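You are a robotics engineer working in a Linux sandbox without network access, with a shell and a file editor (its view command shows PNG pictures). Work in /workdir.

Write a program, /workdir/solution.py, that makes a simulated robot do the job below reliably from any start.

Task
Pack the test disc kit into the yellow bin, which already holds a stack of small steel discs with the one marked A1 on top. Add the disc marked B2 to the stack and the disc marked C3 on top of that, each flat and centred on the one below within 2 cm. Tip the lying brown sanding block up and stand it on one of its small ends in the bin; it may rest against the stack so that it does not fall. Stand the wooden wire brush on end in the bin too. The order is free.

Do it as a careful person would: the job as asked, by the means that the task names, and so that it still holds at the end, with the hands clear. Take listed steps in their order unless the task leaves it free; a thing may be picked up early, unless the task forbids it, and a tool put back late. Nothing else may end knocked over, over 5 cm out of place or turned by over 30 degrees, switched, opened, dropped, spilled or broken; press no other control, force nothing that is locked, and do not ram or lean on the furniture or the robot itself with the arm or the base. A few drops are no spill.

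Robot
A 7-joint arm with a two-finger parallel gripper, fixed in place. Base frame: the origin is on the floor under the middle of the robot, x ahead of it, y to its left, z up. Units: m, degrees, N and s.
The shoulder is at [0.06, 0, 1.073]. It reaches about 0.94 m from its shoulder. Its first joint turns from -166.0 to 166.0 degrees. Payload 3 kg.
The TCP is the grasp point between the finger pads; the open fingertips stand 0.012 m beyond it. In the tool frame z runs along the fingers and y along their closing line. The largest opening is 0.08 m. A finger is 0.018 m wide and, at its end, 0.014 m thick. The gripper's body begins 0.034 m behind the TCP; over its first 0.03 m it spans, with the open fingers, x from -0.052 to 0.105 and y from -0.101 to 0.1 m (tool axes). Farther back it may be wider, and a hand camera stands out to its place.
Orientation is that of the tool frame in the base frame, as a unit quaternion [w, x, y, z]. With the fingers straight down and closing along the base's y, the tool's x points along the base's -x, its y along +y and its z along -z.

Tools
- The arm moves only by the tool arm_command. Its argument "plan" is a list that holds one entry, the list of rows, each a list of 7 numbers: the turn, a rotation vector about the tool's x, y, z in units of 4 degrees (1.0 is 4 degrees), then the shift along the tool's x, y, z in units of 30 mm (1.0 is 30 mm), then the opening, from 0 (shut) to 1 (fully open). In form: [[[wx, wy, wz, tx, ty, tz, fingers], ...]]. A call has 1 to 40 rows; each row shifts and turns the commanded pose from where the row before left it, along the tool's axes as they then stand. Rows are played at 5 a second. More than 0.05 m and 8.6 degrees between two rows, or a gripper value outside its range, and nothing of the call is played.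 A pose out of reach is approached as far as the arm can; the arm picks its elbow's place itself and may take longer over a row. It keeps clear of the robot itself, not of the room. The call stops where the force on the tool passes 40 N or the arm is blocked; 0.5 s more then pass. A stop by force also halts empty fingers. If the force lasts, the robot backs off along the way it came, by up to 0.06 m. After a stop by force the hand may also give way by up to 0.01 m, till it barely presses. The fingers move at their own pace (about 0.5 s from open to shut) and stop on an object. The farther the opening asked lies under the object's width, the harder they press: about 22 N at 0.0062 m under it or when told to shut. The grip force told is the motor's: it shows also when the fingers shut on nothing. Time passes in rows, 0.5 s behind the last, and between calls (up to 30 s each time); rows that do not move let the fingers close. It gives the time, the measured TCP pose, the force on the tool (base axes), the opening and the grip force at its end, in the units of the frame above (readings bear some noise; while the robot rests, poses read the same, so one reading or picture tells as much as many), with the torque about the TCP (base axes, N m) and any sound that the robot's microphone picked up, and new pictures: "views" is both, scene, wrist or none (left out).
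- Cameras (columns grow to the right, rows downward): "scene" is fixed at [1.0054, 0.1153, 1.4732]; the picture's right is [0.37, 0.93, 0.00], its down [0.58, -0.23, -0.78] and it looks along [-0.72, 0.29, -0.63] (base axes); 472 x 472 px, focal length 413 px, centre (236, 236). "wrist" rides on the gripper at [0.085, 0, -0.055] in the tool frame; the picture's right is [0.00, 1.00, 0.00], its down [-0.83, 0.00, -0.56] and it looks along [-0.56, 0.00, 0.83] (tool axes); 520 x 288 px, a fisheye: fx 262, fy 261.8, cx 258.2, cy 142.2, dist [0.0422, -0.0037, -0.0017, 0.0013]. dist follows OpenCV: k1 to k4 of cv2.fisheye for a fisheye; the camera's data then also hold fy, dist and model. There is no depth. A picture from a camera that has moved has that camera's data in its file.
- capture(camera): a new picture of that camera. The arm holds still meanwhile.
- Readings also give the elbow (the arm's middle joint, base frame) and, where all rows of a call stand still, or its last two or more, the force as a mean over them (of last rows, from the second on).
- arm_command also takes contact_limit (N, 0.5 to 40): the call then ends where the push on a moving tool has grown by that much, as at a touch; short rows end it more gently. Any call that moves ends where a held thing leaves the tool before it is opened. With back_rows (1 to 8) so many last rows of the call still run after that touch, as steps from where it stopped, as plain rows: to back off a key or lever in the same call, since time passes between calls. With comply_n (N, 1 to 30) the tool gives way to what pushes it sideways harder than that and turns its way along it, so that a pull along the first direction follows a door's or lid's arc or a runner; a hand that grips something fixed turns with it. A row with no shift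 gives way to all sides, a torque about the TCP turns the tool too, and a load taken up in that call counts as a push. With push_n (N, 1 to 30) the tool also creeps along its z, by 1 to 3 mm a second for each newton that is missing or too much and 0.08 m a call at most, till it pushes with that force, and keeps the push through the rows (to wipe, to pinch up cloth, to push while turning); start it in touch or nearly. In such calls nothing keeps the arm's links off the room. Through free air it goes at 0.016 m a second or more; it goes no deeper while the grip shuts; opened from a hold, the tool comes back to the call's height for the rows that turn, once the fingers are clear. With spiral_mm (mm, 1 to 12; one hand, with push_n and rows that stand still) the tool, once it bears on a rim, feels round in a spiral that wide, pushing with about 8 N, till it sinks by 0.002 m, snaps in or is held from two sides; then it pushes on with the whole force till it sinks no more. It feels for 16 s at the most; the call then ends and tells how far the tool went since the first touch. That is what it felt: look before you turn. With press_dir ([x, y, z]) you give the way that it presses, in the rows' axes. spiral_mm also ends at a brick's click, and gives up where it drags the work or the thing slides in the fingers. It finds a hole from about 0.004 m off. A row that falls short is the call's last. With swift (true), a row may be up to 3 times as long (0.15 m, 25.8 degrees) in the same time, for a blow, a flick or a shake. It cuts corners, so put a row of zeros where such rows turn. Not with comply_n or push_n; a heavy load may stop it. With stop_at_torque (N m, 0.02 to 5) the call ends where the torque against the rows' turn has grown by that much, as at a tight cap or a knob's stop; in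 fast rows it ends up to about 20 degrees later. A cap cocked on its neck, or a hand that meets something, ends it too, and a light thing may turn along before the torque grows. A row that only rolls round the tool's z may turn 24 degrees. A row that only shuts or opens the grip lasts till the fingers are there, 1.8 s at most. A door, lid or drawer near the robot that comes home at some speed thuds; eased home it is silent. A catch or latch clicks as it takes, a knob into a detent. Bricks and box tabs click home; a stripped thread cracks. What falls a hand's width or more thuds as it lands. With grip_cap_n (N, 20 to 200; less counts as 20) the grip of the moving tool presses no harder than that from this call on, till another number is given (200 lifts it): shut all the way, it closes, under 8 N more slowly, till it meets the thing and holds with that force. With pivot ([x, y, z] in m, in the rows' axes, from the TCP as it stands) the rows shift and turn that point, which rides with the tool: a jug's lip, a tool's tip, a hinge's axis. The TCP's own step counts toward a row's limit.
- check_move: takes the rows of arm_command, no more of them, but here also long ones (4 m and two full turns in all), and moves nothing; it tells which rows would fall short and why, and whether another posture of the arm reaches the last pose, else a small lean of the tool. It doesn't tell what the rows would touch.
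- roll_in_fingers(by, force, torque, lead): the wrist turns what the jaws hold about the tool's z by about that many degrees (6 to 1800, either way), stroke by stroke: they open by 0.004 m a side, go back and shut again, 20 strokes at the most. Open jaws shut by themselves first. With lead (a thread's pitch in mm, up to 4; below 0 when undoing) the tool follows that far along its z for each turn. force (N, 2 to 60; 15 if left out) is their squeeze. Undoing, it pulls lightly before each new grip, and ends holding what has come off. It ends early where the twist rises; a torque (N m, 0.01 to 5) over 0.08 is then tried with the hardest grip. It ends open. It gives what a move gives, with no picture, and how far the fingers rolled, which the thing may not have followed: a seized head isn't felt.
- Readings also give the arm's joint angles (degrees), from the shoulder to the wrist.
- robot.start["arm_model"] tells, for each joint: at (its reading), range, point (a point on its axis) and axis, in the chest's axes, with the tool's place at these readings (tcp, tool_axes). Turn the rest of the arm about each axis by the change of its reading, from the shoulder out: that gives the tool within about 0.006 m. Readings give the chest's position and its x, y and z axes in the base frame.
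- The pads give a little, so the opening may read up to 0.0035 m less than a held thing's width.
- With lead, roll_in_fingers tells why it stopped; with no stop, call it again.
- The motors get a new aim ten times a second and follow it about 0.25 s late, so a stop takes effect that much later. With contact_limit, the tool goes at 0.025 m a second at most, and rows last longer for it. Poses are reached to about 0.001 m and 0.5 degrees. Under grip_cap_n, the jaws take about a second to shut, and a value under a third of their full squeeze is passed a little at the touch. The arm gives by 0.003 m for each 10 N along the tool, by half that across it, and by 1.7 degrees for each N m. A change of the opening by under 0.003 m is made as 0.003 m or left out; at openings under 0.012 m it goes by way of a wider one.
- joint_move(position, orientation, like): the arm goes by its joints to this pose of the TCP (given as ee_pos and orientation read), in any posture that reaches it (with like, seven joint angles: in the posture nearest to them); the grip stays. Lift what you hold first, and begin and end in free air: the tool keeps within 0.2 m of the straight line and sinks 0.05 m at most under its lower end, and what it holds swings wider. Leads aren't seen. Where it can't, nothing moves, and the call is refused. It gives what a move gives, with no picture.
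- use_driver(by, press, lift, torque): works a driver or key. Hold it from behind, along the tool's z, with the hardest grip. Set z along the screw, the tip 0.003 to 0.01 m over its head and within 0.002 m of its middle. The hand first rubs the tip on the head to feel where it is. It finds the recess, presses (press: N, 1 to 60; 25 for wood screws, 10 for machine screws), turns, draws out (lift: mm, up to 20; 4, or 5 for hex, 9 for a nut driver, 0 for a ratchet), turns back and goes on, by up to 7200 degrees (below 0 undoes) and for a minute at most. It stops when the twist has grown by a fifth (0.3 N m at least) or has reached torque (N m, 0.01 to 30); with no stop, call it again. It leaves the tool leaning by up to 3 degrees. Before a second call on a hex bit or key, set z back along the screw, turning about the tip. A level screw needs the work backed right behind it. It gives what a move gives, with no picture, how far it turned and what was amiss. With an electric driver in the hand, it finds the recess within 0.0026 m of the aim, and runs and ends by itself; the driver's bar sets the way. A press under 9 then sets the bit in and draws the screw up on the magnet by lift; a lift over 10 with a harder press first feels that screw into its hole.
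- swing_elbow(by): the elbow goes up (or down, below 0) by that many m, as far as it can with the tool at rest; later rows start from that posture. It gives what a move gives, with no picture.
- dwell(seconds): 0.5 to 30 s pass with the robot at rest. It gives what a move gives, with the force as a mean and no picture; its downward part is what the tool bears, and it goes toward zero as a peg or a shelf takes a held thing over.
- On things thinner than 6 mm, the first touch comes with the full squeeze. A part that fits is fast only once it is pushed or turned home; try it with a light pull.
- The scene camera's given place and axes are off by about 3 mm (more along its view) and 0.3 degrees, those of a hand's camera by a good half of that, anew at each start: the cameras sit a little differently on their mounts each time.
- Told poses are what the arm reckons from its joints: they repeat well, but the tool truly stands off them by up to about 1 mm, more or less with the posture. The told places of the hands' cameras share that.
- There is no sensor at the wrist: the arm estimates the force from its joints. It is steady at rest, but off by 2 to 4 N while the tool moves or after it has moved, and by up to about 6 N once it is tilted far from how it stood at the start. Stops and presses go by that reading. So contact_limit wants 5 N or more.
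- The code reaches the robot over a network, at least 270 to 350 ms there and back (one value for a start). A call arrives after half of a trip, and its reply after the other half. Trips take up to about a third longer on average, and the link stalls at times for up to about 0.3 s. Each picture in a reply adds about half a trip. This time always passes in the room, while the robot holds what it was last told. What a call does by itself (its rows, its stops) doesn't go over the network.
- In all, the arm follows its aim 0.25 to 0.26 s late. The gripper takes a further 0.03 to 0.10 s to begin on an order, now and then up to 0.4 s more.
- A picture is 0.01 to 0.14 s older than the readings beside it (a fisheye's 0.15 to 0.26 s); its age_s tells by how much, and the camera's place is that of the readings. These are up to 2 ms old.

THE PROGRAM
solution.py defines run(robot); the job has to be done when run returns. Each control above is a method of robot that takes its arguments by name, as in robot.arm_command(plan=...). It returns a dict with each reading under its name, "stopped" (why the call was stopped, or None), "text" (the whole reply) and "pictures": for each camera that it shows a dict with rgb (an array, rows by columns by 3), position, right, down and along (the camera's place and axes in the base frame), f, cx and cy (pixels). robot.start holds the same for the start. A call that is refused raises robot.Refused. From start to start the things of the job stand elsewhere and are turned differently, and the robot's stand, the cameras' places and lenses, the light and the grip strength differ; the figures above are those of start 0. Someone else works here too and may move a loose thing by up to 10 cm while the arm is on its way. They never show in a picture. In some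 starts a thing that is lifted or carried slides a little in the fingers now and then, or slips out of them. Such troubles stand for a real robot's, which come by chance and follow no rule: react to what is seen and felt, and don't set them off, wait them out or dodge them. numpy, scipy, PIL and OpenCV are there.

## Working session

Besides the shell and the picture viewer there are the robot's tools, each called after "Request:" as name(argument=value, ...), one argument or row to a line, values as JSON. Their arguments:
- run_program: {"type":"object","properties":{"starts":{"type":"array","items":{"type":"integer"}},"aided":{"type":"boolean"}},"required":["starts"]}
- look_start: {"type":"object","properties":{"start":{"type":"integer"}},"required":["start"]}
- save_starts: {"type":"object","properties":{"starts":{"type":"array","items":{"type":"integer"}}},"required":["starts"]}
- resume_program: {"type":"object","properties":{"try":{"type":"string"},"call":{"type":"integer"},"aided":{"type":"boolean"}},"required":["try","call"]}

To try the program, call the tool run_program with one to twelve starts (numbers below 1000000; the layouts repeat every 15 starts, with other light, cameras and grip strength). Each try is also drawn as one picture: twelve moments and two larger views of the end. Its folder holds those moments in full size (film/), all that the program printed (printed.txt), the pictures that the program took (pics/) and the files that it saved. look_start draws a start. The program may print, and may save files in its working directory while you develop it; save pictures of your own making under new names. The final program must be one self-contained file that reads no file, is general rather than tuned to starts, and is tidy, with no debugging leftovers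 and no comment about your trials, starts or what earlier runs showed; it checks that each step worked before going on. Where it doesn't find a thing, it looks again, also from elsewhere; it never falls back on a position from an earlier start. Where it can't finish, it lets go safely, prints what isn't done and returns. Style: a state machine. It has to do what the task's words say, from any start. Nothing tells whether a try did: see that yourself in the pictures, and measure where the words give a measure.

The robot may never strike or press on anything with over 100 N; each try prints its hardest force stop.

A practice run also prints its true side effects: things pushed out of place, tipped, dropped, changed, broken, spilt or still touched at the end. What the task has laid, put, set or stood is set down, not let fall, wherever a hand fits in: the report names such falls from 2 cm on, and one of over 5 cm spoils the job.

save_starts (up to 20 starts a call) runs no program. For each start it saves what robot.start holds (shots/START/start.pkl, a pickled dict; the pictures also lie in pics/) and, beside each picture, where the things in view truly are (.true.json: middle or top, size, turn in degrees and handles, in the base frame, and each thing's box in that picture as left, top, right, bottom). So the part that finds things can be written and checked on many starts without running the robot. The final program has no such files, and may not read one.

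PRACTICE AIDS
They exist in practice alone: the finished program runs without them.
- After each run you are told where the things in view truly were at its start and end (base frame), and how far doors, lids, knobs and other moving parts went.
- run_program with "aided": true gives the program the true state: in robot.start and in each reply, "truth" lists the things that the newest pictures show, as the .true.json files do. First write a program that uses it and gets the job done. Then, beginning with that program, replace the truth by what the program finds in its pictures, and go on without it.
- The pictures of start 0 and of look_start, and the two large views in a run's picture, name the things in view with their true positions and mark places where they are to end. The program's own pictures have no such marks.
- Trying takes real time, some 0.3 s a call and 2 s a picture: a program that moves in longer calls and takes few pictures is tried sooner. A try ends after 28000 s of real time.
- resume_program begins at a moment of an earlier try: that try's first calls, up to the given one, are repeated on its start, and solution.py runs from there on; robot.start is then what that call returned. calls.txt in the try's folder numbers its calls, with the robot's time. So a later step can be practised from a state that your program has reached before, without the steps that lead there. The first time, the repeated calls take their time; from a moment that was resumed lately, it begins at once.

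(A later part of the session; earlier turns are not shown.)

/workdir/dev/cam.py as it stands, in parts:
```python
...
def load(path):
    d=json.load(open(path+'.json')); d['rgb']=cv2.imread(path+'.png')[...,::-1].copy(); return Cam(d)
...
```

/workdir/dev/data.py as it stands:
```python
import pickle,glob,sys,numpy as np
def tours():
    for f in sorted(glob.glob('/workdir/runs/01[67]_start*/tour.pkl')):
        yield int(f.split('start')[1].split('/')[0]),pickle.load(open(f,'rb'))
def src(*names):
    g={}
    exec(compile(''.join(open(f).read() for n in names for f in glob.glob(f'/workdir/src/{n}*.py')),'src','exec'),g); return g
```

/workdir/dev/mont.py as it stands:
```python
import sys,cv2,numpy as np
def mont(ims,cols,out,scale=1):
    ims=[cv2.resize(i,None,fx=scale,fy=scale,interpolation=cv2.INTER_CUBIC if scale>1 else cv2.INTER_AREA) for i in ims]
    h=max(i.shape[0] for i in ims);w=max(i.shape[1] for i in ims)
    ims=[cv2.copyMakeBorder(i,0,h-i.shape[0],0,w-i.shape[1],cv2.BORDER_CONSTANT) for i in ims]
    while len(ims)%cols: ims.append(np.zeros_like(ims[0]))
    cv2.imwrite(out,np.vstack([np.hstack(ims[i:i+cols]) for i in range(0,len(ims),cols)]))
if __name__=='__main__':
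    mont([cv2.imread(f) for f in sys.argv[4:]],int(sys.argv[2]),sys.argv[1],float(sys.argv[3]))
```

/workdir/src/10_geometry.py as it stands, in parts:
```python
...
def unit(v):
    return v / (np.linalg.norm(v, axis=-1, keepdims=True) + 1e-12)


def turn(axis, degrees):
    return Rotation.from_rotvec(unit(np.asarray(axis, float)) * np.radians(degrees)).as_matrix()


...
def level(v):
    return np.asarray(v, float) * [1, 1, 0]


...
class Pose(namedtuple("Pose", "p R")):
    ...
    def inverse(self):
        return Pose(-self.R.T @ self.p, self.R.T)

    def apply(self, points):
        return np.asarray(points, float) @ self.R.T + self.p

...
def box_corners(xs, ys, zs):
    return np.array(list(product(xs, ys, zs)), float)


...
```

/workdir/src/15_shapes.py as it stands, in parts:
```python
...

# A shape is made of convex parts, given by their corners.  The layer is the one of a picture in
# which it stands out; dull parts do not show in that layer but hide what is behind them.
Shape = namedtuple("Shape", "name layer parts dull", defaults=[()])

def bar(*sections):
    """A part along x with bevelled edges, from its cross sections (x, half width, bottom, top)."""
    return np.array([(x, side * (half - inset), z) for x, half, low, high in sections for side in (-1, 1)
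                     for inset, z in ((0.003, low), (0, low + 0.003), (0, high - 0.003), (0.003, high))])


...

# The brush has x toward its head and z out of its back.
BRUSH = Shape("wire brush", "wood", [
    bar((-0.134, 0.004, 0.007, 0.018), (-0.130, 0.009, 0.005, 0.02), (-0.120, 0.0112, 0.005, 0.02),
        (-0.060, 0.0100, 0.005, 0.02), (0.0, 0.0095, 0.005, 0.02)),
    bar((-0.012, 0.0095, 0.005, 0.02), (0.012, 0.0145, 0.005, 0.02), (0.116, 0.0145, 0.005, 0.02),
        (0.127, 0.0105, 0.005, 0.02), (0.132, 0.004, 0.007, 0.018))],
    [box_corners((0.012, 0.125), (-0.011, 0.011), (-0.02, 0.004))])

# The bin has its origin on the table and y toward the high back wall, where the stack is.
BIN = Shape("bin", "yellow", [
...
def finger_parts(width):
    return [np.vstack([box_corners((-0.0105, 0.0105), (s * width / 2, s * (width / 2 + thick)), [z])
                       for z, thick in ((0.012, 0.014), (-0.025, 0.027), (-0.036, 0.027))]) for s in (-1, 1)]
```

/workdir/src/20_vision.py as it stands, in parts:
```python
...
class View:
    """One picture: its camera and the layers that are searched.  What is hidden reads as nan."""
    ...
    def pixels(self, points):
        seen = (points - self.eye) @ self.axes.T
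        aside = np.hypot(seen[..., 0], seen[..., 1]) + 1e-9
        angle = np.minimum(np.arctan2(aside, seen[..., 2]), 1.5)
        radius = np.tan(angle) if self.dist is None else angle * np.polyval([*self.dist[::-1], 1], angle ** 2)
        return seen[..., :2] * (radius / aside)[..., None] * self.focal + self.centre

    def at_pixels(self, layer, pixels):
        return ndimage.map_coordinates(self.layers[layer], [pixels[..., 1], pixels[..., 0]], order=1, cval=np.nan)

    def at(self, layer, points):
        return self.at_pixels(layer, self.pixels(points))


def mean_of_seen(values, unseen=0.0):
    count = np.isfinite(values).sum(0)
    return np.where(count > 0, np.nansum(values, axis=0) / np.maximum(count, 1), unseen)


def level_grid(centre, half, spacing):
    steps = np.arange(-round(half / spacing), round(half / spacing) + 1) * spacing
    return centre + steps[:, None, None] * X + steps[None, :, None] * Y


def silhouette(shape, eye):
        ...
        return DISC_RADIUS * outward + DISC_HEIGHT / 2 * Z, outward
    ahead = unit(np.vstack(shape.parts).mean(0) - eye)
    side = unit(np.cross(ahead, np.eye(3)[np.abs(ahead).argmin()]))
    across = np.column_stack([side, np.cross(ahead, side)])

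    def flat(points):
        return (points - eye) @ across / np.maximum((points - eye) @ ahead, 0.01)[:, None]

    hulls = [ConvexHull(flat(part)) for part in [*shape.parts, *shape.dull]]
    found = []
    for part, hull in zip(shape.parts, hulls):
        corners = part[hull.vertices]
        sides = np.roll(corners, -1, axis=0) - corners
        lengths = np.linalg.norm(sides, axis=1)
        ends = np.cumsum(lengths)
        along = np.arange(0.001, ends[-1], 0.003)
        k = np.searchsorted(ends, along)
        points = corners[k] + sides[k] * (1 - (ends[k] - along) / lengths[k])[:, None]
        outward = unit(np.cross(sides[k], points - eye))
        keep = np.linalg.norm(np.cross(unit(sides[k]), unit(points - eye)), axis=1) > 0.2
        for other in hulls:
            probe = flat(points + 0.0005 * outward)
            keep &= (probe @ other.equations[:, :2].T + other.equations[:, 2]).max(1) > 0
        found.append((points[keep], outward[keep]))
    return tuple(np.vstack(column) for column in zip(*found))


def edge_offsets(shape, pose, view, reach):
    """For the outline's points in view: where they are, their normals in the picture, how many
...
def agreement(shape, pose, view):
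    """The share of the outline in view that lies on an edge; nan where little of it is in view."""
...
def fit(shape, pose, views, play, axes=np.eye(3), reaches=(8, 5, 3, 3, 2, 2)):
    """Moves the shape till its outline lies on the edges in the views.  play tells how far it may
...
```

View /tmp/m.png

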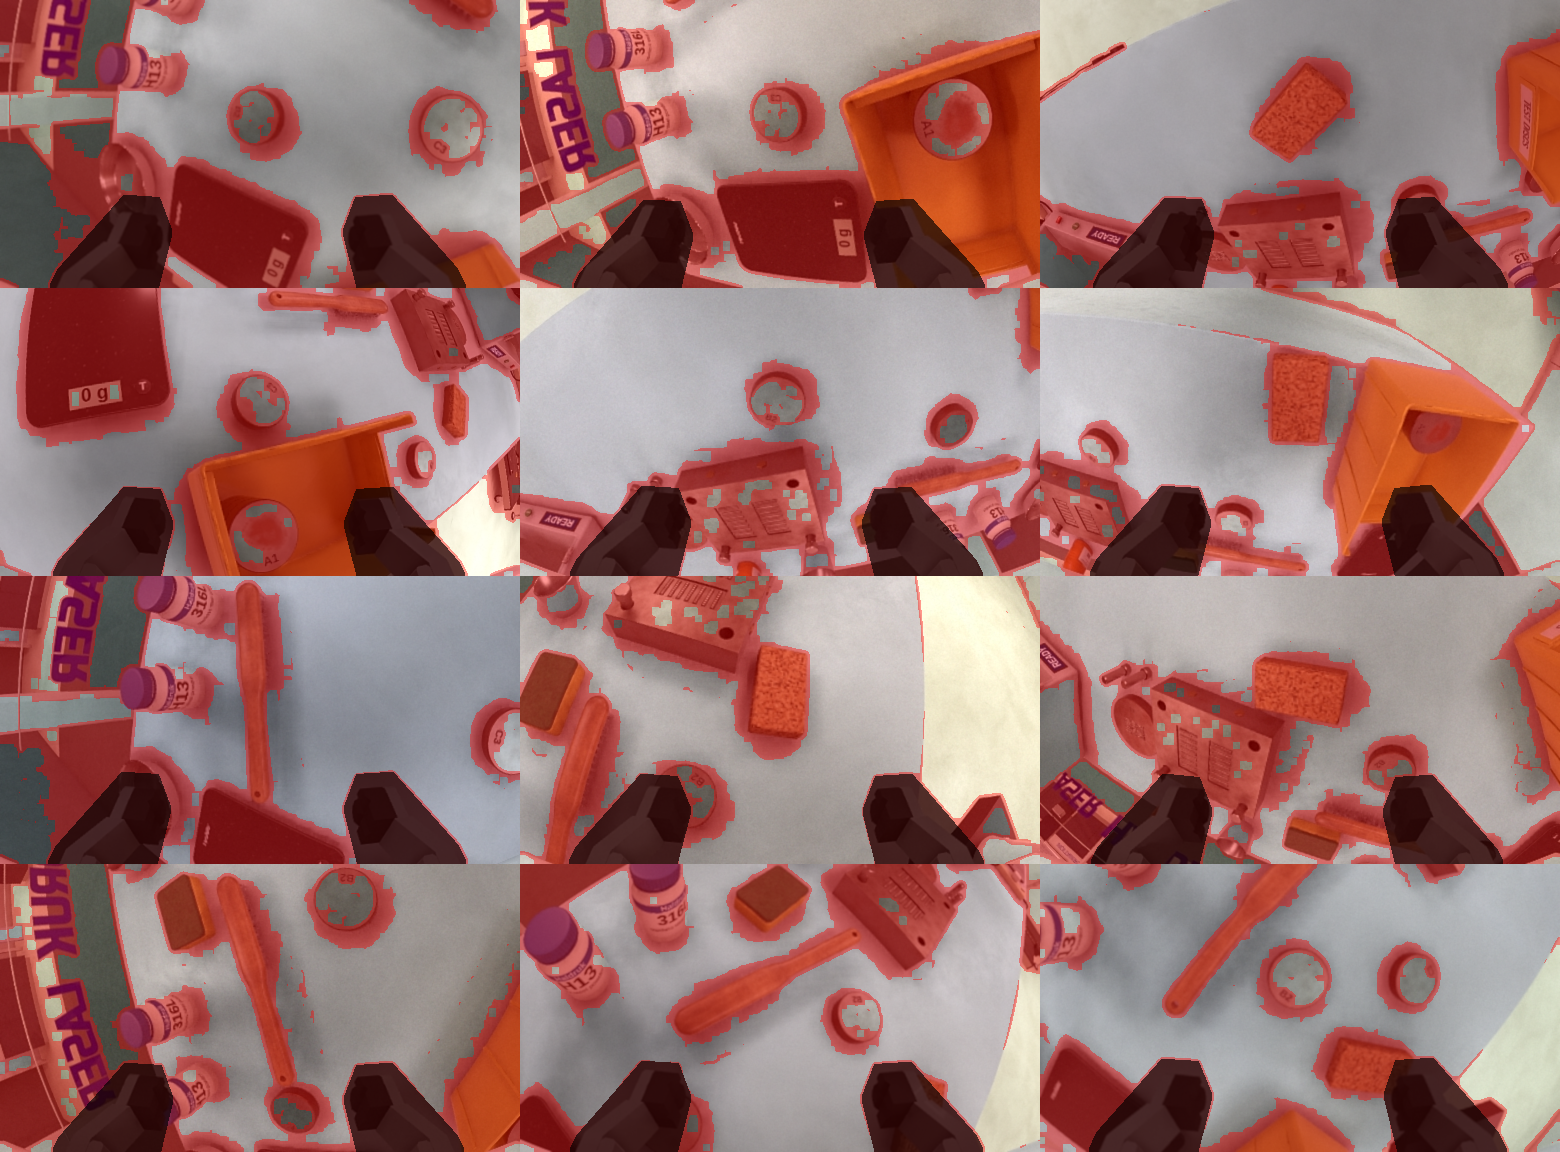

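```bash
cd /workdir && cat > /tmp/ev7.py <<'EOF'
import sys,time; sys.path.insert(0,'dev')
from data import *; from mont import mont
from itertools import combinations
globals().update(src('10','15','20'))
def mk(v):
    P=Pose(*v['pose']); return View(v['pic'],[P.apply(p) for p in finger_parts(v['width'])])
def bare(v):
    b=np.nan_to_num(v.layers['bright']); g=np.hypot(*np.gradient(cv2.GaussianBlur(b,(0,0),0.8)))
    t=np.nan_to_num(v.layers['tint'],nan=1)
    calm=ndimage.binary_opening((g<0.02)&(b>np.log(0.6))&(t<0.22),iterations=3)
    lab,_=ndimage.label(calm); seeds=calm&(np.bincount(lab.ravel())[lab]>1200)
    grown=ndimage.binary_dilation(seeds,iterations=14,mask=(g<0.055)&(t<0.3)&(b>np.log(0.45)))
    return ndimage.binary_dilation(grown)
def heights(V,c):
    grid=level_grid(level(c),.2,.002); zs=TABLE+np.arange(0,.14,.005)
    hull=[];ncc=[]
    for v in V: v.layers['bare']=np.where(np.isnan(v.layers['tint']),np.nan,bare(v)).astype(np.float32)
    blur=lambda a:cv2.GaussianBlur(a,(0,0),2.2)
    for z in zs:
        px=[v.pixels(grid+z*Z) for v in V]
        B=np.array([v.at_pixels('bare',p) for v,p in zip(V,px)])
        hull.append(~(B>.5).any(0))
        I=[v.at_pixels('bright',p) for v,p in zip(V,px)]
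        I=[a-blur(a) for a in I]; I=[a/np.sqrt(blur(a*a)+.02**2) for a in I]
        pr=np.array([blur(a*b) for a,b in combinations(I,2)])
        ncc.append(np.where(np.isfinite(pr).sum(0)>=3,mean_of_seen(pr),0))
    hull=np.array(hull); ncc=np.array(ncc)
    H=(hull*(zs-TABLE)[:,None,None]).max(0)
    n=ncc*hull; S=np.where(n.max(0)>.5,zs[n.argmax(0)]-TABLE,np.nan)
    top=mean_of_seen(np.array([v.at('bright',grid+.82*Z) for v in V]))
    return top,H,S
def cm(a):
    im=cv2.applyColorMap(np.clip(np.nan_to_num(a)/.135*255,0,255).astype(np.uint8),cv2.COLORMAP_TURBO); im[np.isnan(a)]=255; return im
if __name__=='__main__':
    T=dict(tours()); ims=[]
    for s,name in ((26,'sanding block'),(23,'wire brush'),(25,'wire brush'),(22,'sanding block'),(22,'steel test disc'),(26,'wire brush'),(17,'wire brush'),(21,'wire brush'),(19,'steel test disc'),(24,'steel test disc'),(15,'steel test disc'),(24,'wire brush')):
        vs=[v for v in T[s]['views'] if v['name']==name][:4]; t0=time.time()
        top,H,S=heights([mk(v) for v in vs],vs[0]['target']); print(time.time()-t0)
        ims+=[cv2.cvtColor(np.clip(170+top*150,0,255).astype(np.uint8),cv2.COLOR_GRAY2BGR),cm(H),cm(S)]
    mont(ims,6,'/tmp/m.png',1.3)
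EOF
python3 /tmp/ev7.py | head -2
```

```text
1.5559518337249756
1.568420648574829
```

View /tmp/m.png

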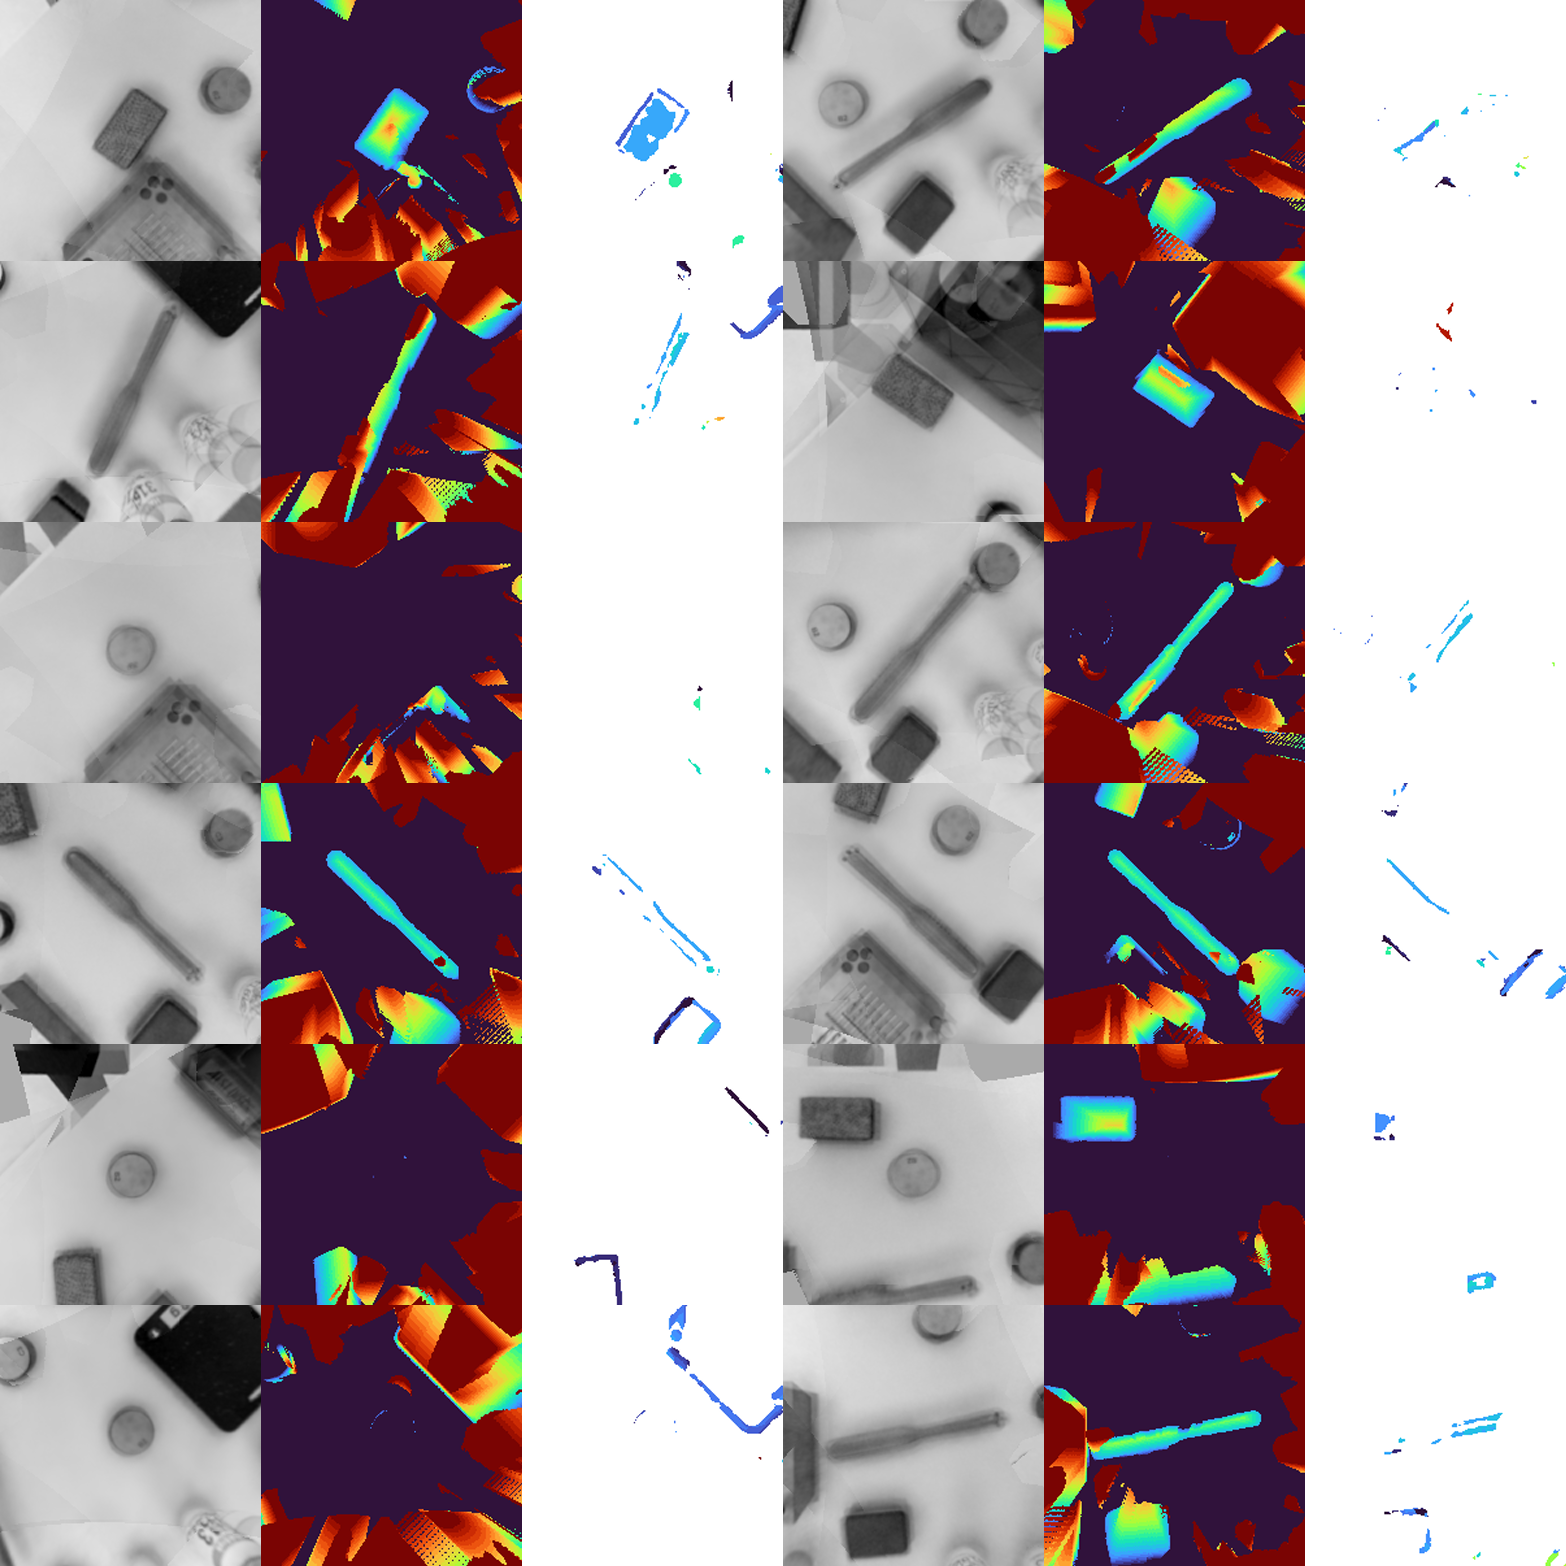

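```bash
cd /workdir
ls runs/009_start0/pics runs/012_start4/pics; cat runs/009_start0/printed.txt | head -40; cat dev/exp4.py; python3 dev/mont.py /tmp/m.png 3 1 runs/009_start0/pics/*wrist.png runs/012_start4/pics/*wrist.png
```

```text
runs/009_start0/pics:
052_scene.json
052_scene.png
054_scene.json
054_scene.png
055_scene.json
055_scene.png
057_scene.json
057_scene.png
058_wrist.json
058_wrist.png
059_scene.json
059_scene.png
059_wrist.json
059_wrist.png
060_scene.json
060_scene.png
060_wrist.json
060_wrist.png
061_scene.json
061_scene.png
061_wrist.json
061_wrist.png
062_scene.json
062_scene.png
063_scene.json
063_scene.png
065_scene.json
065_scene.png
067_scene.json
067_scene.png
067_wrist.json
067_wrist.png
068_scene.json
068_scene.png
071_scene.json
071_scene.png
074_scene.json
074_scene.png

runs/012_start4/pics:
018_scene.json
018_scene.png
020_scene.json
020_scene.png
021_scene.json
021_scene.png
023_scene.json
023_scene.png
024_wrist.json
024_wrist.png
025_scene.json
025_scene.png
025_wrist.json
025_wrist.png
026_scene.json
026_scene.png
026_wrist.json
026_wrist.png
027_scene.json
027_scene.png
028_scene.json
028_scene.png
030_scene.json
030_scene.png
032_scene.json
032_scene.png
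032_wrist.json
032_wrist.png
033_scene.json
033_scene.png
036_scene.json
036_scene.png
   gamma 11.382596984455938 [-0.00495486  0.00054626  0.1157972 ] 78
back normal in bin [ 2.24532360e-16  9.92546152e-01 -1.21869343e-01] head [ 7.45604018e-20 -1.21869343e-01 -9.92546152e-01]
ik [  92.  -13.   -1.  120.   -1.   55. -178.] 0.81
jm [89.7, -13.0, 0.8, 120.0, -0.4, 54.8, -178.3] 76.4 [-0.1  0.2  0.4] None
   gamma 12.078654587813324 [-0.00548293  0.00115995  0.11485039] 96
go err mm [ 0.4 -0.3 -0.7] deg 0.12 J [89.6, -16.3, 1.0, 125.7, -0.2, 51.5, -178.2] F [-1.3, 1.5, -0.3] t 78.4
go err mm [0.6 0.2 0.7] deg 0.12 J [88.5, -6.6, 2.0, 135.0, -0.4, 32.3, -178.0] F [0.5, -1.0, -1.4] t 84.8
STOPPED stopped in row 5: the force on the tool changed by as much as was asked; the commanded pose now lies on the row's line, as far along as the tool got
go err mm [ 0.2  0.7 10.6] deg 0.28 J [88.4, -5.9, 2.2, 135.6, -0.4, 31.0, -178.0] F [-1.2, -0.5, 1.1] t 87.0
   gamma 12.442730595888147 [-0.00671561  0.00058692  0.11514884] 97
   BRUSH centre in bin [0.0525 0.0849 0.137 ] handle [0.0521 0.1069 0.211 ] 97 88.0 [0.803, 1.071]
grip 0.0357 0.0 [-1.2, -0.3, 0.6]
   BRUSH centre in bin [0.0553 0.1    0.135 ] handle [0.0567 0.132  0.206 ] 105 84.0 [0.802, 1.069]
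grip 0.08 0.0 [-0.8, -1.3, 1.1]
go err mm [ 0.2 -0.7 -0.4] deg 0.0 J [87.8, -11.2, 2.8, 128.8, -0.6, 43.3, -178.0] F [0.7, -1.3, -0.9] t 94.2
   BRUSH centre in bin [0.0553 0.1    0.135 ] handle [0.0567 0.132  0.206 ] 105 84.0 [0.802, 1.069]
   BRUSH centre in bin [0.0553 0.1    0.135 ] handle [0.0567 0.132  0.206 ] 105 84.0 [0.802, 1.069]
   BRUSH centre in bin [0.0553 0.1    0.135 ] handle [0.0567 0.132  0.206 ] 105 84.0 [0.802, 1.069]
def brush_in_tool(a):
    t=find(a.r.capture(camera='scene')['truth'],'wire brush')[0]
    c=a.R.T@(np.array(t['centre'])-a.p); h=a.R.T@(np.array(t['handles'][0])-a.p)
    d=c-h; gam=np.degrees(np.arctan2(-d[0],d[2]))+9.7
    print('   gamma',gam,c,t['tilt'])
    g=np.radians(gam); X=np.array([-np.sin(g),0,np.cos(g)]); N=np.array([-np.cos(g),0,-np.sin(g)])
    return np.column_stack([X,np.cross(N,X),N]),c
def run(robot):
    global print
    _p=print
    print=lambda *a:(None if a[0] in('go err mm','ik','jm','grip','STOPPED') else _p(*a))
    a=Arm(robot); a.g=0; a.last=robot.dwell(seconds=0.5)
    K=Kin(robot.start)
    T=robot.capture(camera='scene')['truth']
    b=find(T,'parts bin')[0]; B=Rz(b['yaw']); bo=np.array([*b['centre'][:2],0.8])
    H,c=brush_in_tool(a)
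    lean=Rot.from_rotvec(np.cross(Z,B@np.array([*LEAN,0]))*np.pi/180).as_matrix()
    P=lean@B@Rz(ROLL)@Ry(90)
    print('back normal in bin',B.T@P[:,2],'head',B.T@P[:,0])
    pts=np.array([[x,y,z] for x in (0.012,0.125) for y in (-0.0145,0.0145) for z in (0.005,0.02)]+[[x,y,-0.02] for x in (0.012,0.125) for y in (-0.011,0.011)])
    w=(pts-[0.131,0,0.008])@(B.T@P).T
    lowwall=w.copy(); top=w[:,2]>0.06
    FOOT=(0.0705-GAP-w[:,0].max(),-0.1135+GAP-((w[top,1].min()+w[~top,1].min())/2 if LOW else w[:,1].min())); print('foot',FOOT)
    f=bo+B@np.array([*FOOT,0.004])
    def pose(f):
        R=P@H.T; return f-R@(c+H@[0.131,0,0.008]),R
    jm(a,K,*pose(f+0.15*Z)); H,c=brush_in_tool(a); robot.capture(camera='wrist')
    a.go(pose(f+0.15*Z+B@[-0.01,0.01,0]),pose(f+0.015*Z+B@[-0.01,0.01,0]),pose(f+0.01*Z),step=0.015,views='both')
    a.go(pose(f-0.008*Z),step=0.003,contact_limit=5,views='both'); H,c=brush_in_tool(a)
    def show():
        t=find(robot.capture(camera='scene')['truth'],'wire brush')[0]
        print('   BRUSH centre in bin',np.round(B.T@(t['centre']-bo),4),'handle',np.round(B.T@(t['handles'][0]-bo),4),t['tilt'],t['yaw'],t['foot_top_z'])
    show()
    a.grip(0.45,4); show(); a.grip(1,3); a.go((a.p+0.08*Z,a.R),step=0.02,views='both'); show()
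    for k in range(1):
        robot.dwell(seconds=20); show()
```

View /tmp/m.png

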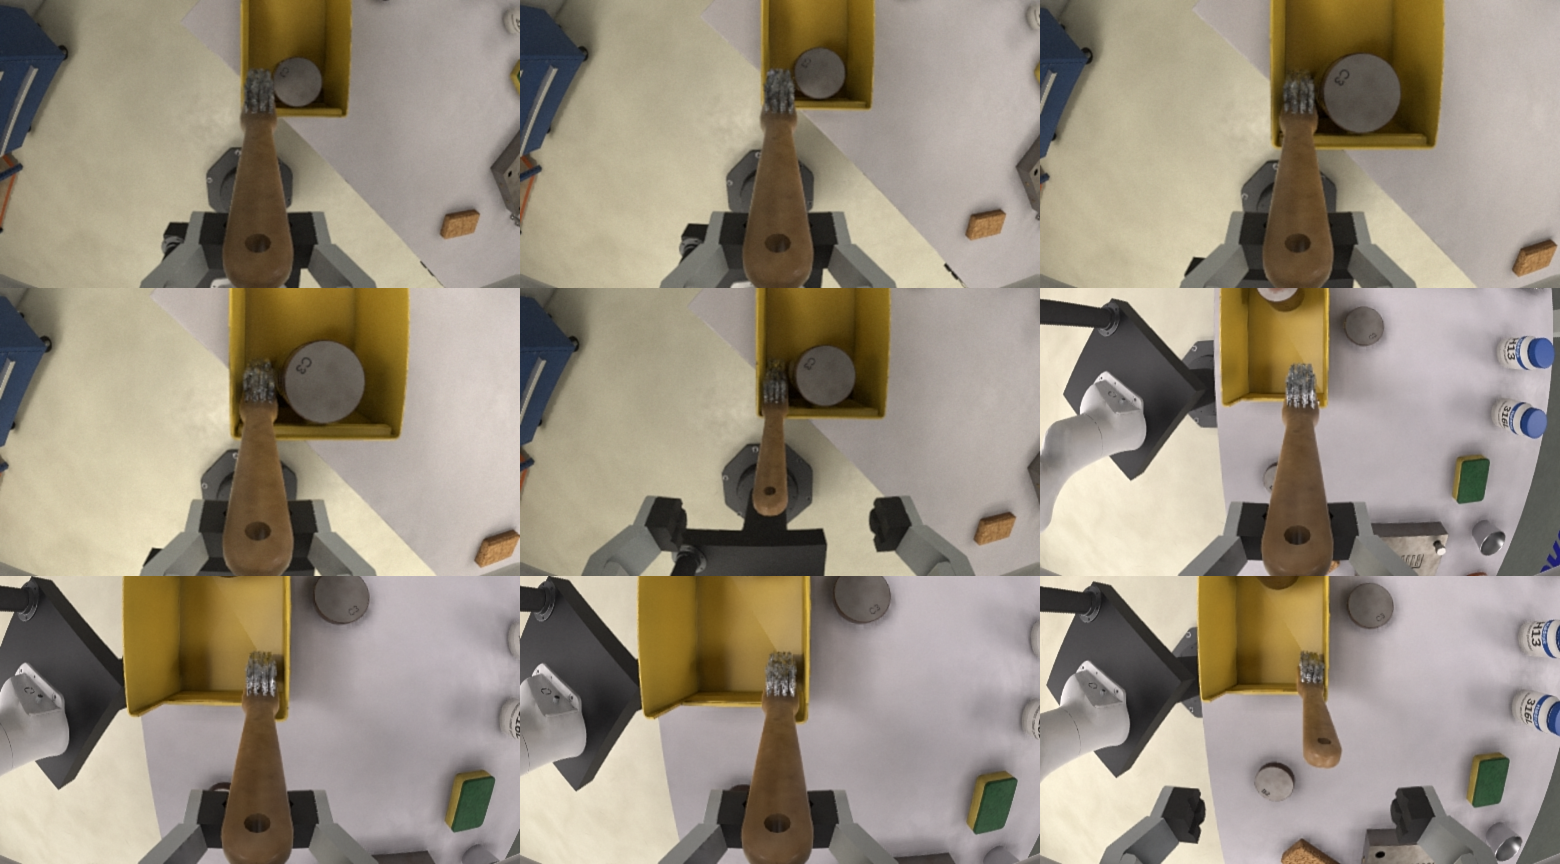

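```bash
cd /workdir && cat > /tmp/ev8.py <<'EOF'
import sys,time; sys.path.insert(0,'dev')
from data import *; from mont import mont
globals().update(src('10','15','20'))
def mk(v):
    P=Pose(*v['pose']); return View(v['pic'],[P.apply(p) for p in finger_parts(v['width'])])
acc=[]
for s,t in tours():
    for v in t['views']:
        if v['name']!='wire brush': continue
        o=[o for o in v['truth'] if o['name']=='wire brush'][0]; V=mk(v)
        p=Pose(np.array(o['centre']),turn(Z,o['yaw'])); p1=fit(BRUSH,p,[V],ON_A_LEVEL)
        e=p1.inverse().apply(V.eye)
        if abs(e[1])>.06: continue
        g=box_corners(np.arange(-.145,.145,.0005),np.arange(-.025,.025,.0005),[.0125]).reshape(580,100,3)
        acc.append(V.at('wood',p1.apply(g)))
m=mean_of_seen(np.array(acc)); print(len(acc))
xs=np.arange(-.145,.145,.0005)
for i in list(range(14,60,4))+list(range(60,250,20))+list(range(250,330,6))+list(range(330,500,30))+list(range(500,566,4)):
    print(f'{xs[i]:.3f}:{m[i].sum()*.25:.1f}',end='  ')
cv2.imwrite('/tmp/m.png',cv2.resize((m.T*255).astype(np.uint8),None,fx=2.5,fy=2.5))
EOF
python3 /tmp/ev8.py
```

```text
35
-0.138:2.5  -0.136:3.7  -0.134:5.5  -0.132:8.0  -0.130:9.4  -0.128:10.3  -0.126:10.6  -0.124:9.8  -0.122:9.4  -0.120:9.6  -0.118:10.4  -0.116:11.1  -0.115:11.1  -0.105:11.0  -0.095:10.8  -0.085:10.6  -0.075:10.3  -0.065:10.0  -0.055:9.6  -0.045:9.4  -0.035:9.2  -0.025:9.0  -0.020:9.0  -0.017:9.0  -0.014:9.1  -0.011:9.5  -0.008:9.9  -0.005:10.4  -0.002:11.1  0.001:12.0  0.004:12.7  0.007:13.3  0.010:13.7  0.013:14.2  0.016:14.4  0.019:14.5  0.020:14.5  0.035:14.5  0.050:14.4  0.065:14.5  0.080:14.1  0.095:13.8  0.105:13.7  0.107:13.6  0.109:13.6  0.111:13.5  0.113:13.5  0.115:13.4  0.117:13.2  0.119:13.0  0.121:12.7  0.123:12.2  0.125:11.2  0.127:9.8  0.129:8.0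  0.131:5.4  0.133:2.3  0.135:0.7  0.137:0.2  
```

```bash
cd /workdir && python3 - <<'EOF'
s=open('src/15_shapes.py').read()
a=s.index('# The brush has x'); b=s.index('# The bin has')
s=s[:a]+'''# The brush has x toward its head and z out of its back.
BRUSH = Shape("wire brush", "wood", [bar(*[(x, half, 0.005, 0.02) for x, half in outline]) for outline in (
    [(-0.1345, 0.004), (-0.132, 0.0075), (-0.128, 0.0102), (-0.12, 0.0112), (-0.085, 0.0106), (-0.014, 0.0088)],
    [(-0.014, 0.0088), (0.005, 0.013), (0.016, 0.0145), (0.07, 0.0145), (0.12, 0.013), (0.127, 0.01), (0.132, 0.004)])])
BRISTLES = box_corners((0.012, 0.125), (-0.011, 0.011), (-0.02, 0.005))

'''+s[b:]
s=s.replace('''# A shape is made of convex parts, given by their corners.  The layer is the one of a picture in
# which it stands out; dull parts do not show in that layer but hide what is behind them.
Shape = namedtuple("Shape", "name layer parts dull", defaults=[()])''','''# A shape stands out in one layer of a picture and is made of convex parts, given by their corners.
Shape = namedtuple("Shape", "name layer parts")''')
open('src/15_shapes.py','w').write(s)
s=open('src/20_vision.py').read()
s=s.replace('''    hulls = [ConvexHull(flat(part)) for part in [*shape.parts, *shape.dull]]
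    found = []
    for part, hull in zip(shape.parts, hulls):''','''    parts = shape.parts + [BRISTLES] * (shape is BRUSH and bool(eye[2] < 0))
    hulls = [ConvexHull(flat(part)) for part in parts]
    found = []
    for part, hull in zip(parts, hulls):''')
s=s.replace('''        for other in hulls:
            probe = flat(points + 0.0005 * outward)
            keep &= (probe @ other.equations[:, :2].T + other.equations[:, 2]).max(1) > 0
        found.append((points[keep], outward[keep]))
''','''        probe = flat(points + 0.0005 * outward)
        covered = np.any([(probe @ h.equations[:, :2].T + h.equations[:, 2]).max(1) < 0 for h in hulls], axis=0)
        if part is BRISTLES:
            found.append((points[keep & covered], -outward[keep & covered]))
        else:
            found.append((points[keep & ~covered], outward[keep & ~covered]))
''')
open('src/20_vision.py','w').write(s)
EOF
cat > dev/draw.py <<'EOF'
import numpy as np, cv2
def overlay(g,rgb,view,shape,pose,scale=2,reach=3):
    im=cv2.resize(np.ascontiguousarray(rgb[...,::-1]),None,fx=scale,fy=scale,interpolation=cv2.INTER_CUBIC)
    pts,n,off,cl=g['edge_offsets'](shape,pose,view,reach); px=view.pixels(pts)
    for p,o,c in zip(px,off,cl):
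        cv2.circle(im,tuple(((p+.5)*scale).round().astype(int).tolist()),1,(0,255,0) if c>.5 and abs(o)<2 else (0,0,255),-1)
    return im
EOF
cat > /tmp/ev9.py <<'EOF'
import sys,time; sys.path.insert(0,'dev')
from data import *; from mont import mont; from cam import load; from draw import overlay
G=src('10','15','20'); globals().update(G)
np.set_printoptions(precision=4,suppress=True)
CAM=Pose(np.array([.085,0,-.055]),np.array([[0,1,0],[-.829,0,-.559],[-.559,0,.829]]).T)
ims=[]
for run,ns in (('009_start0',(58,59,60,61)),('012_start4',(24,25,26))):
  print(open(f'runs/{run}/printed.txt').read()[:0])
  for n in ns:
    c=load(f'runs/{run}/pics/{n:03d}_wrist'); v=View(c.d); tool=Pose(v.eye,v.axes.T)@CAM.inverse()
    V=[v]
    try: V.append(View(load(f'runs/{run}/pics/{n:03d}_scene').d))
    except: pass
    for views in ([v],V):
      t0=time.time();res=[]
      for gam in range(-30,50,8):
        R=turn(Y,-gam)@np.column_stack([Z,Y,-X]); p=tool@Pose(R@np.array([.11,0,-.012]),R)
        p=fit(BRUSH,p,views,(.004,.001,.004,1,6,2),tool.R)
        res.append((np.nanmean([agreement(BRUSH,p,w) for w in views]),p))
      a,p=max(res,key=lambda r:r[0]); h=tool.inverse()@p
      print(n,len(views),np.array([r[0] for r in res]).round(2),round(np.degrees(np.arctan2(-h.R[0,0],h.R[2,0])),1),h.p,round(time.time()-t0,1))
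    ims.append(overlay(G,c.rgb,v,BRUSH,p)[:,340:700])
mont(ims,4,'/tmp/m.png')
EOF
python3 /tmp/ev9.py; grep gamma runs/012_start4/printed.txt
```

```text
58 1 [0.33 0.4  0.45 0.6  0.69 0.85 0.89 0.81 0.71 0.65] 23.1 [-0.0246  0.0003  0.1087] 0.3
58 1 [0.33 0.4  0.45 0.6  0.69 0.85 0.89 0.81 0.71 0.65] 23.1 [-0.0246  0.0003  0.1087] 0.3
59 1 [0.34 0.42 0.54 0.62 0.66 0.84 0.89 0.79 0.69 0.64] 23.0 [-0.0247  0.0003  0.1088] 0.2
59 2 [0.23 0.25 0.32 0.77 0.79 0.82 0.83 0.42 0.36 0.32] 9.4 [-0.0022  0.0006  0.1143] 0.5
60 1 [0.31 0.33 0.41 0.49 0.76 0.82 0.9  0.72 0.63 0.63] 21.4 [-0.0211  0.0002  0.1099] 0.3
60 2 [0.2  0.21 0.31 0.57 0.62 0.64 0.65 0.38 0.32 0.32] 10.9 [-0.0029  0.0004  0.114 ] 0.4
61 1 [0.29 0.33 0.41 0.48 0.75 0.8  0.89 0.72 0.64 0.63] 20.3 [-0.0197  0.0002  0.1109] 0.2
61 2 [0.2  0.2  0.28 0.54 0.6  0.61 0.62 0.38 0.33 0.31] 11.5 [-0.0038  0.0003  0.1142] 0.5

24 1 [0.29 0.28 0.31 0.47 0.72 0.88 0.89 0.82 0.68 0.51] 16.8 [-0.0143  0.0003  0.1103] 0.3
24 1 [0.29 0.28 0.31 0.47 0.72 0.88 0.89 0.82 0.68 0.51] 16.8 [-0.0143  0.0003  0.1103] 0.3
25 1 [0.28 0.26 0.36 0.5  0.73 0.87 0.91 0.86 0.64 0.54] 16.6 [-0.0138  0.0004  0.1113] 0.2
25 2 [0.23 0.17 0.32 0.33 0.73 0.75 0.77 0.56 0.36 0.36] 13.3 [-0.0099  0.0009  0.1127] 0.5
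26 1 [0.27 0.27 0.36 0.48 0.68 0.87 0.9  0.85 0.64 0.55] 15.0 [-0.0112  0.0008  0.1117] 0.3
26 2 [0.24 0.18 0.29 0.3  0.73 0.74 0.76 0.56 0.38 0.36] 13.3 [-0.0101  0.0009  0.1128] 0.5
   gamma 13.981750134200738 [-0.01064651  0.00186108  0.11421124] 91
   gamma 13.885221517386098 [-0.01013293  0.00184813  0.11484598] 96
   gamma 13.542276680654997 [-0.00993102  0.00155609  0.11459155] 96
```

View /tmp/m.png

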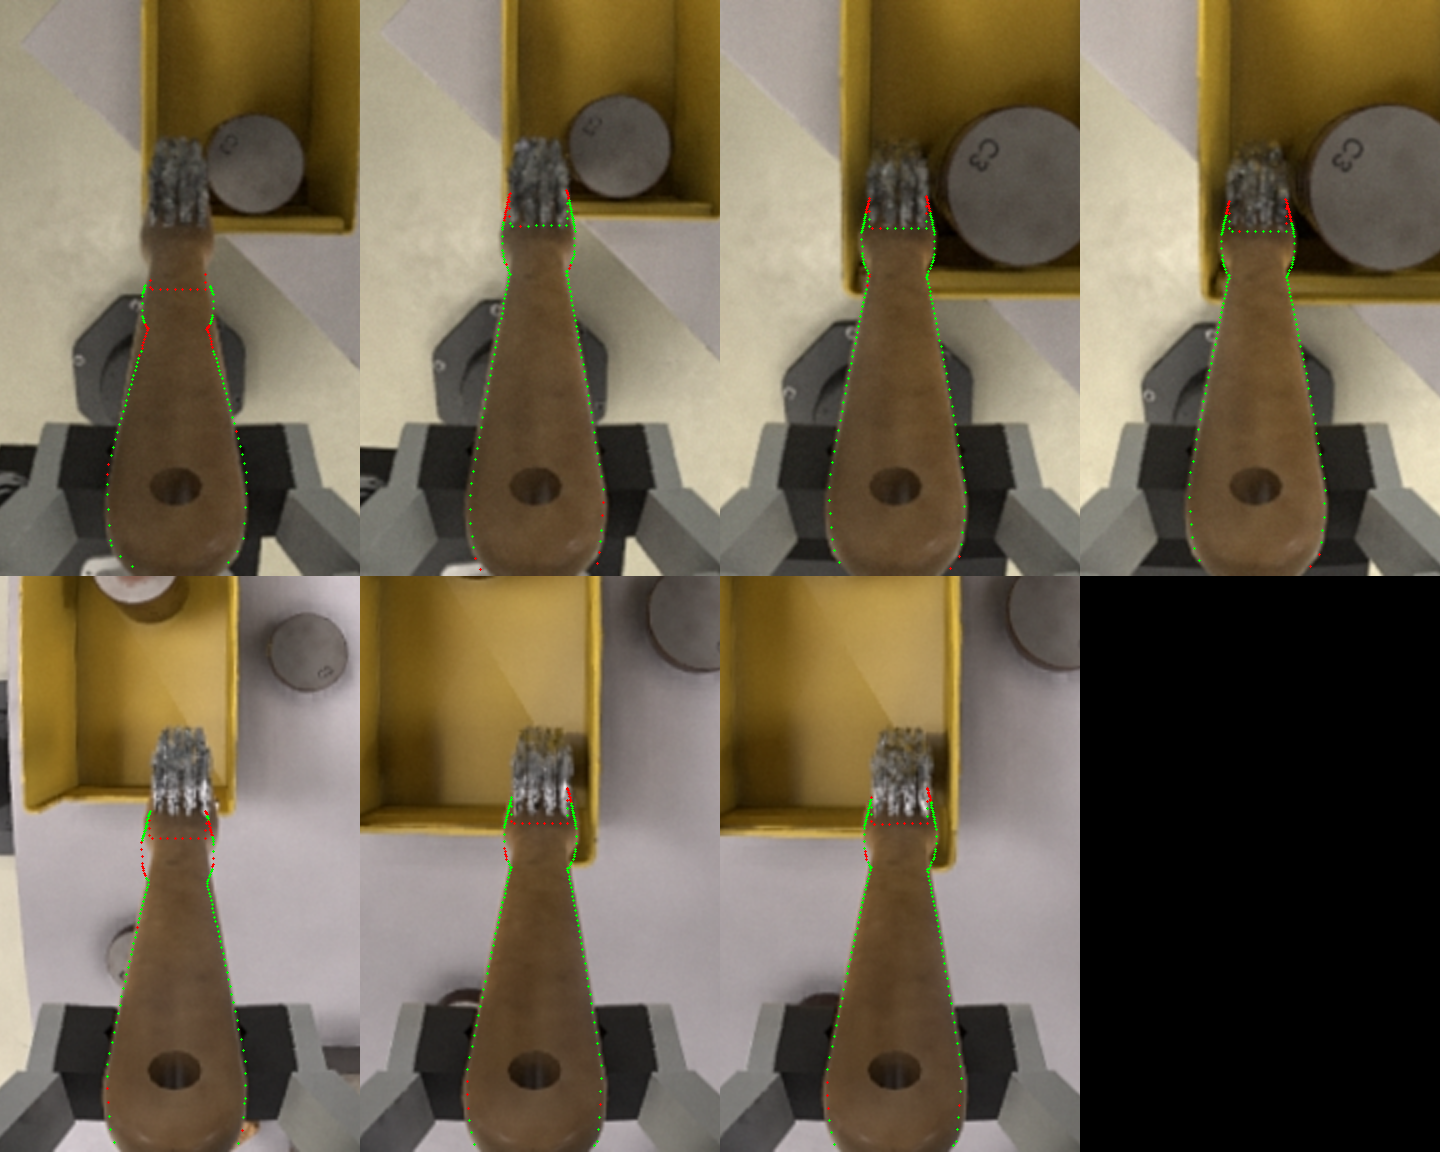

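```bash
cd /workdir && python3 - <<'EOF'
s=open('src/20_vision.py').read()
s=s.replace('''        lengths = np.linalg.norm(sides, axis=1)
''','''        lengths = np.linalg.norm(flat(corners + sides) - flat(corners), axis=1)
''').replace("np.arange(0.001, ends[-1], 0.003)","np.arange(0.003, ends[-1], 0.008)")
s=s.replace('''        keep = np.linalg.norm(np.cross(unit(sides[k]), unit(points - eye)), axis=1) > 0.2
''','').replace("keep & ~covered","~covered").replace("keep & covered","covered")
open('src/20_vision.py','w').write(s)
s=open('src/15_shapes.py').read()
s=s.replace("box_corners((0.012, 0.125), (-0.011","box_corners((0.016, 0.125), (-0.011")
open('src/15_shapes.py','w').write(s)
EOF
cat > /tmp/ev9.py <<'EOF'
import sys,time; sys.path.insert(0,'dev')
from data import *; from mont import mont; from cam import load; from draw import overlay
G=src('10','15','20'); globals().update(G)
np.set_printoptions(precision=4,suppress=True)
CAM=Pose(np.array([.085,0,-.055]),np.array([[0,1,0],[-.829,0,-.559],[-.559,0,.829]]).T)
ims=[]
wood=box_corners(np.linspace(-.1,.012,20),(-.004,0,.004),[.005]); wires=box_corners([.016],(-.006,0,.006),np.linspace(.002,-.02,8))
for run,ns in (('009_start0',(58,59,60,61)),('012_start4',(24,25,26))):
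  for n in ns:
    c=load(f'runs/{run}/pics/{n:03d}_wrist'); v=View(c.d); tool=Pose(v.eye,v.axes.T)@CAM.inverse()
    V=[v]
    try: V.append(View(load(f'runs/{run}/pics/{n:03d}_scene').d))
    except: pass
    for views in ([v],V):
      t0=time.time();res=[]
      for gam in range(-40,60,1):
        R=turn(Y,-gam)@np.column_stack([Z,Y,-X]); p=tool@Pose(R@np.array([.11,0,-.012]),R)
        res.append((mean_of_seen(v.at('wood',p.apply(wood)))-.4*mean_of_seen(v.at('wood',p.apply(wires)),1),gam,p))
      a,g0,p=max(res,key=lambda r:r[0])
      p=fit(BRUSH,p,views,(.004,.001,.004,1,3,2),tool.R); h=tool.inverse()@p
      print(n,len(views),round(a,2),g0,[round(agreement(BRUSH,p,w),2) for w in views],round(np.degrees(np.arctan2(-h.R[0,0],h.R[2,0])),1),h.p,round(time.time()-t0,1))
    ims.append(overlay(G,c.rgb,v,BRUSH,p)[:,340:700])
mont(ims,4,'/tmp/m.png')
EOF
python3 /tmp/ev9.py
```

```text
58 1 0.93 8 [np.float32(0.94)] 10.7 [-0.0044  0.0006  0.1157] 0.1
58 1 0.93 8 [np.float32(0.94)] 10.7 [-0.0044  0.0006  0.1157] 0.1
59 1 0.93 8 [np.float32(0.93)] 10.5 [-0.0045  0.0005  0.1159] 0.1
59 2 0.93 8 [np.float32(0.93), np.float32(0.79)] 9.9 [-0.0035  0.0006  0.1155] 0.1
60 1 0.98 8 [np.float32(0.93)] 11.2 [-0.004   0.0004  0.1152] 0.0
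60 2 0.98 8 [np.float32(0.93), np.float32(0.42)] 11.0 [-0.0036  0.0004  0.1151] 0.1
61 1 0.97 8 [np.float32(0.91)] 11.4 [-0.0044  0.0004  0.1151] 0.0
61 2 0.97 8 [np.float32(0.91), np.float32(0.43)] 11.3 [-0.0039  0.0004  0.115 ] 0.1
24 1 0.99 10 [np.float32(0.96)] 12.2 [-0.0061  0.0011  0.1103] 0.0
24 1 0.99 10 [np.float32(0.96)] 12.2 [-0.0061  0.0011  0.1103] 0.0
25 1 0.99 10 [np.float32(0.96)] 12.6 [-0.0065  0.0011  0.1111] 0.0
25 2 0.99 10 [np.float32(0.96), np.float32(0.61)] 12.5 [-0.0069  0.0011  0.111 ] 0.1
26 1 0.99 10 [np.float32(0.96)] 12.6 [-0.0067  0.001   0.1109] 0.0
26 2 0.99 10 [np.float32(0.96), np.float32(0.62)] 12.5 [-0.007   0.0011  0.1108] 0.1
```

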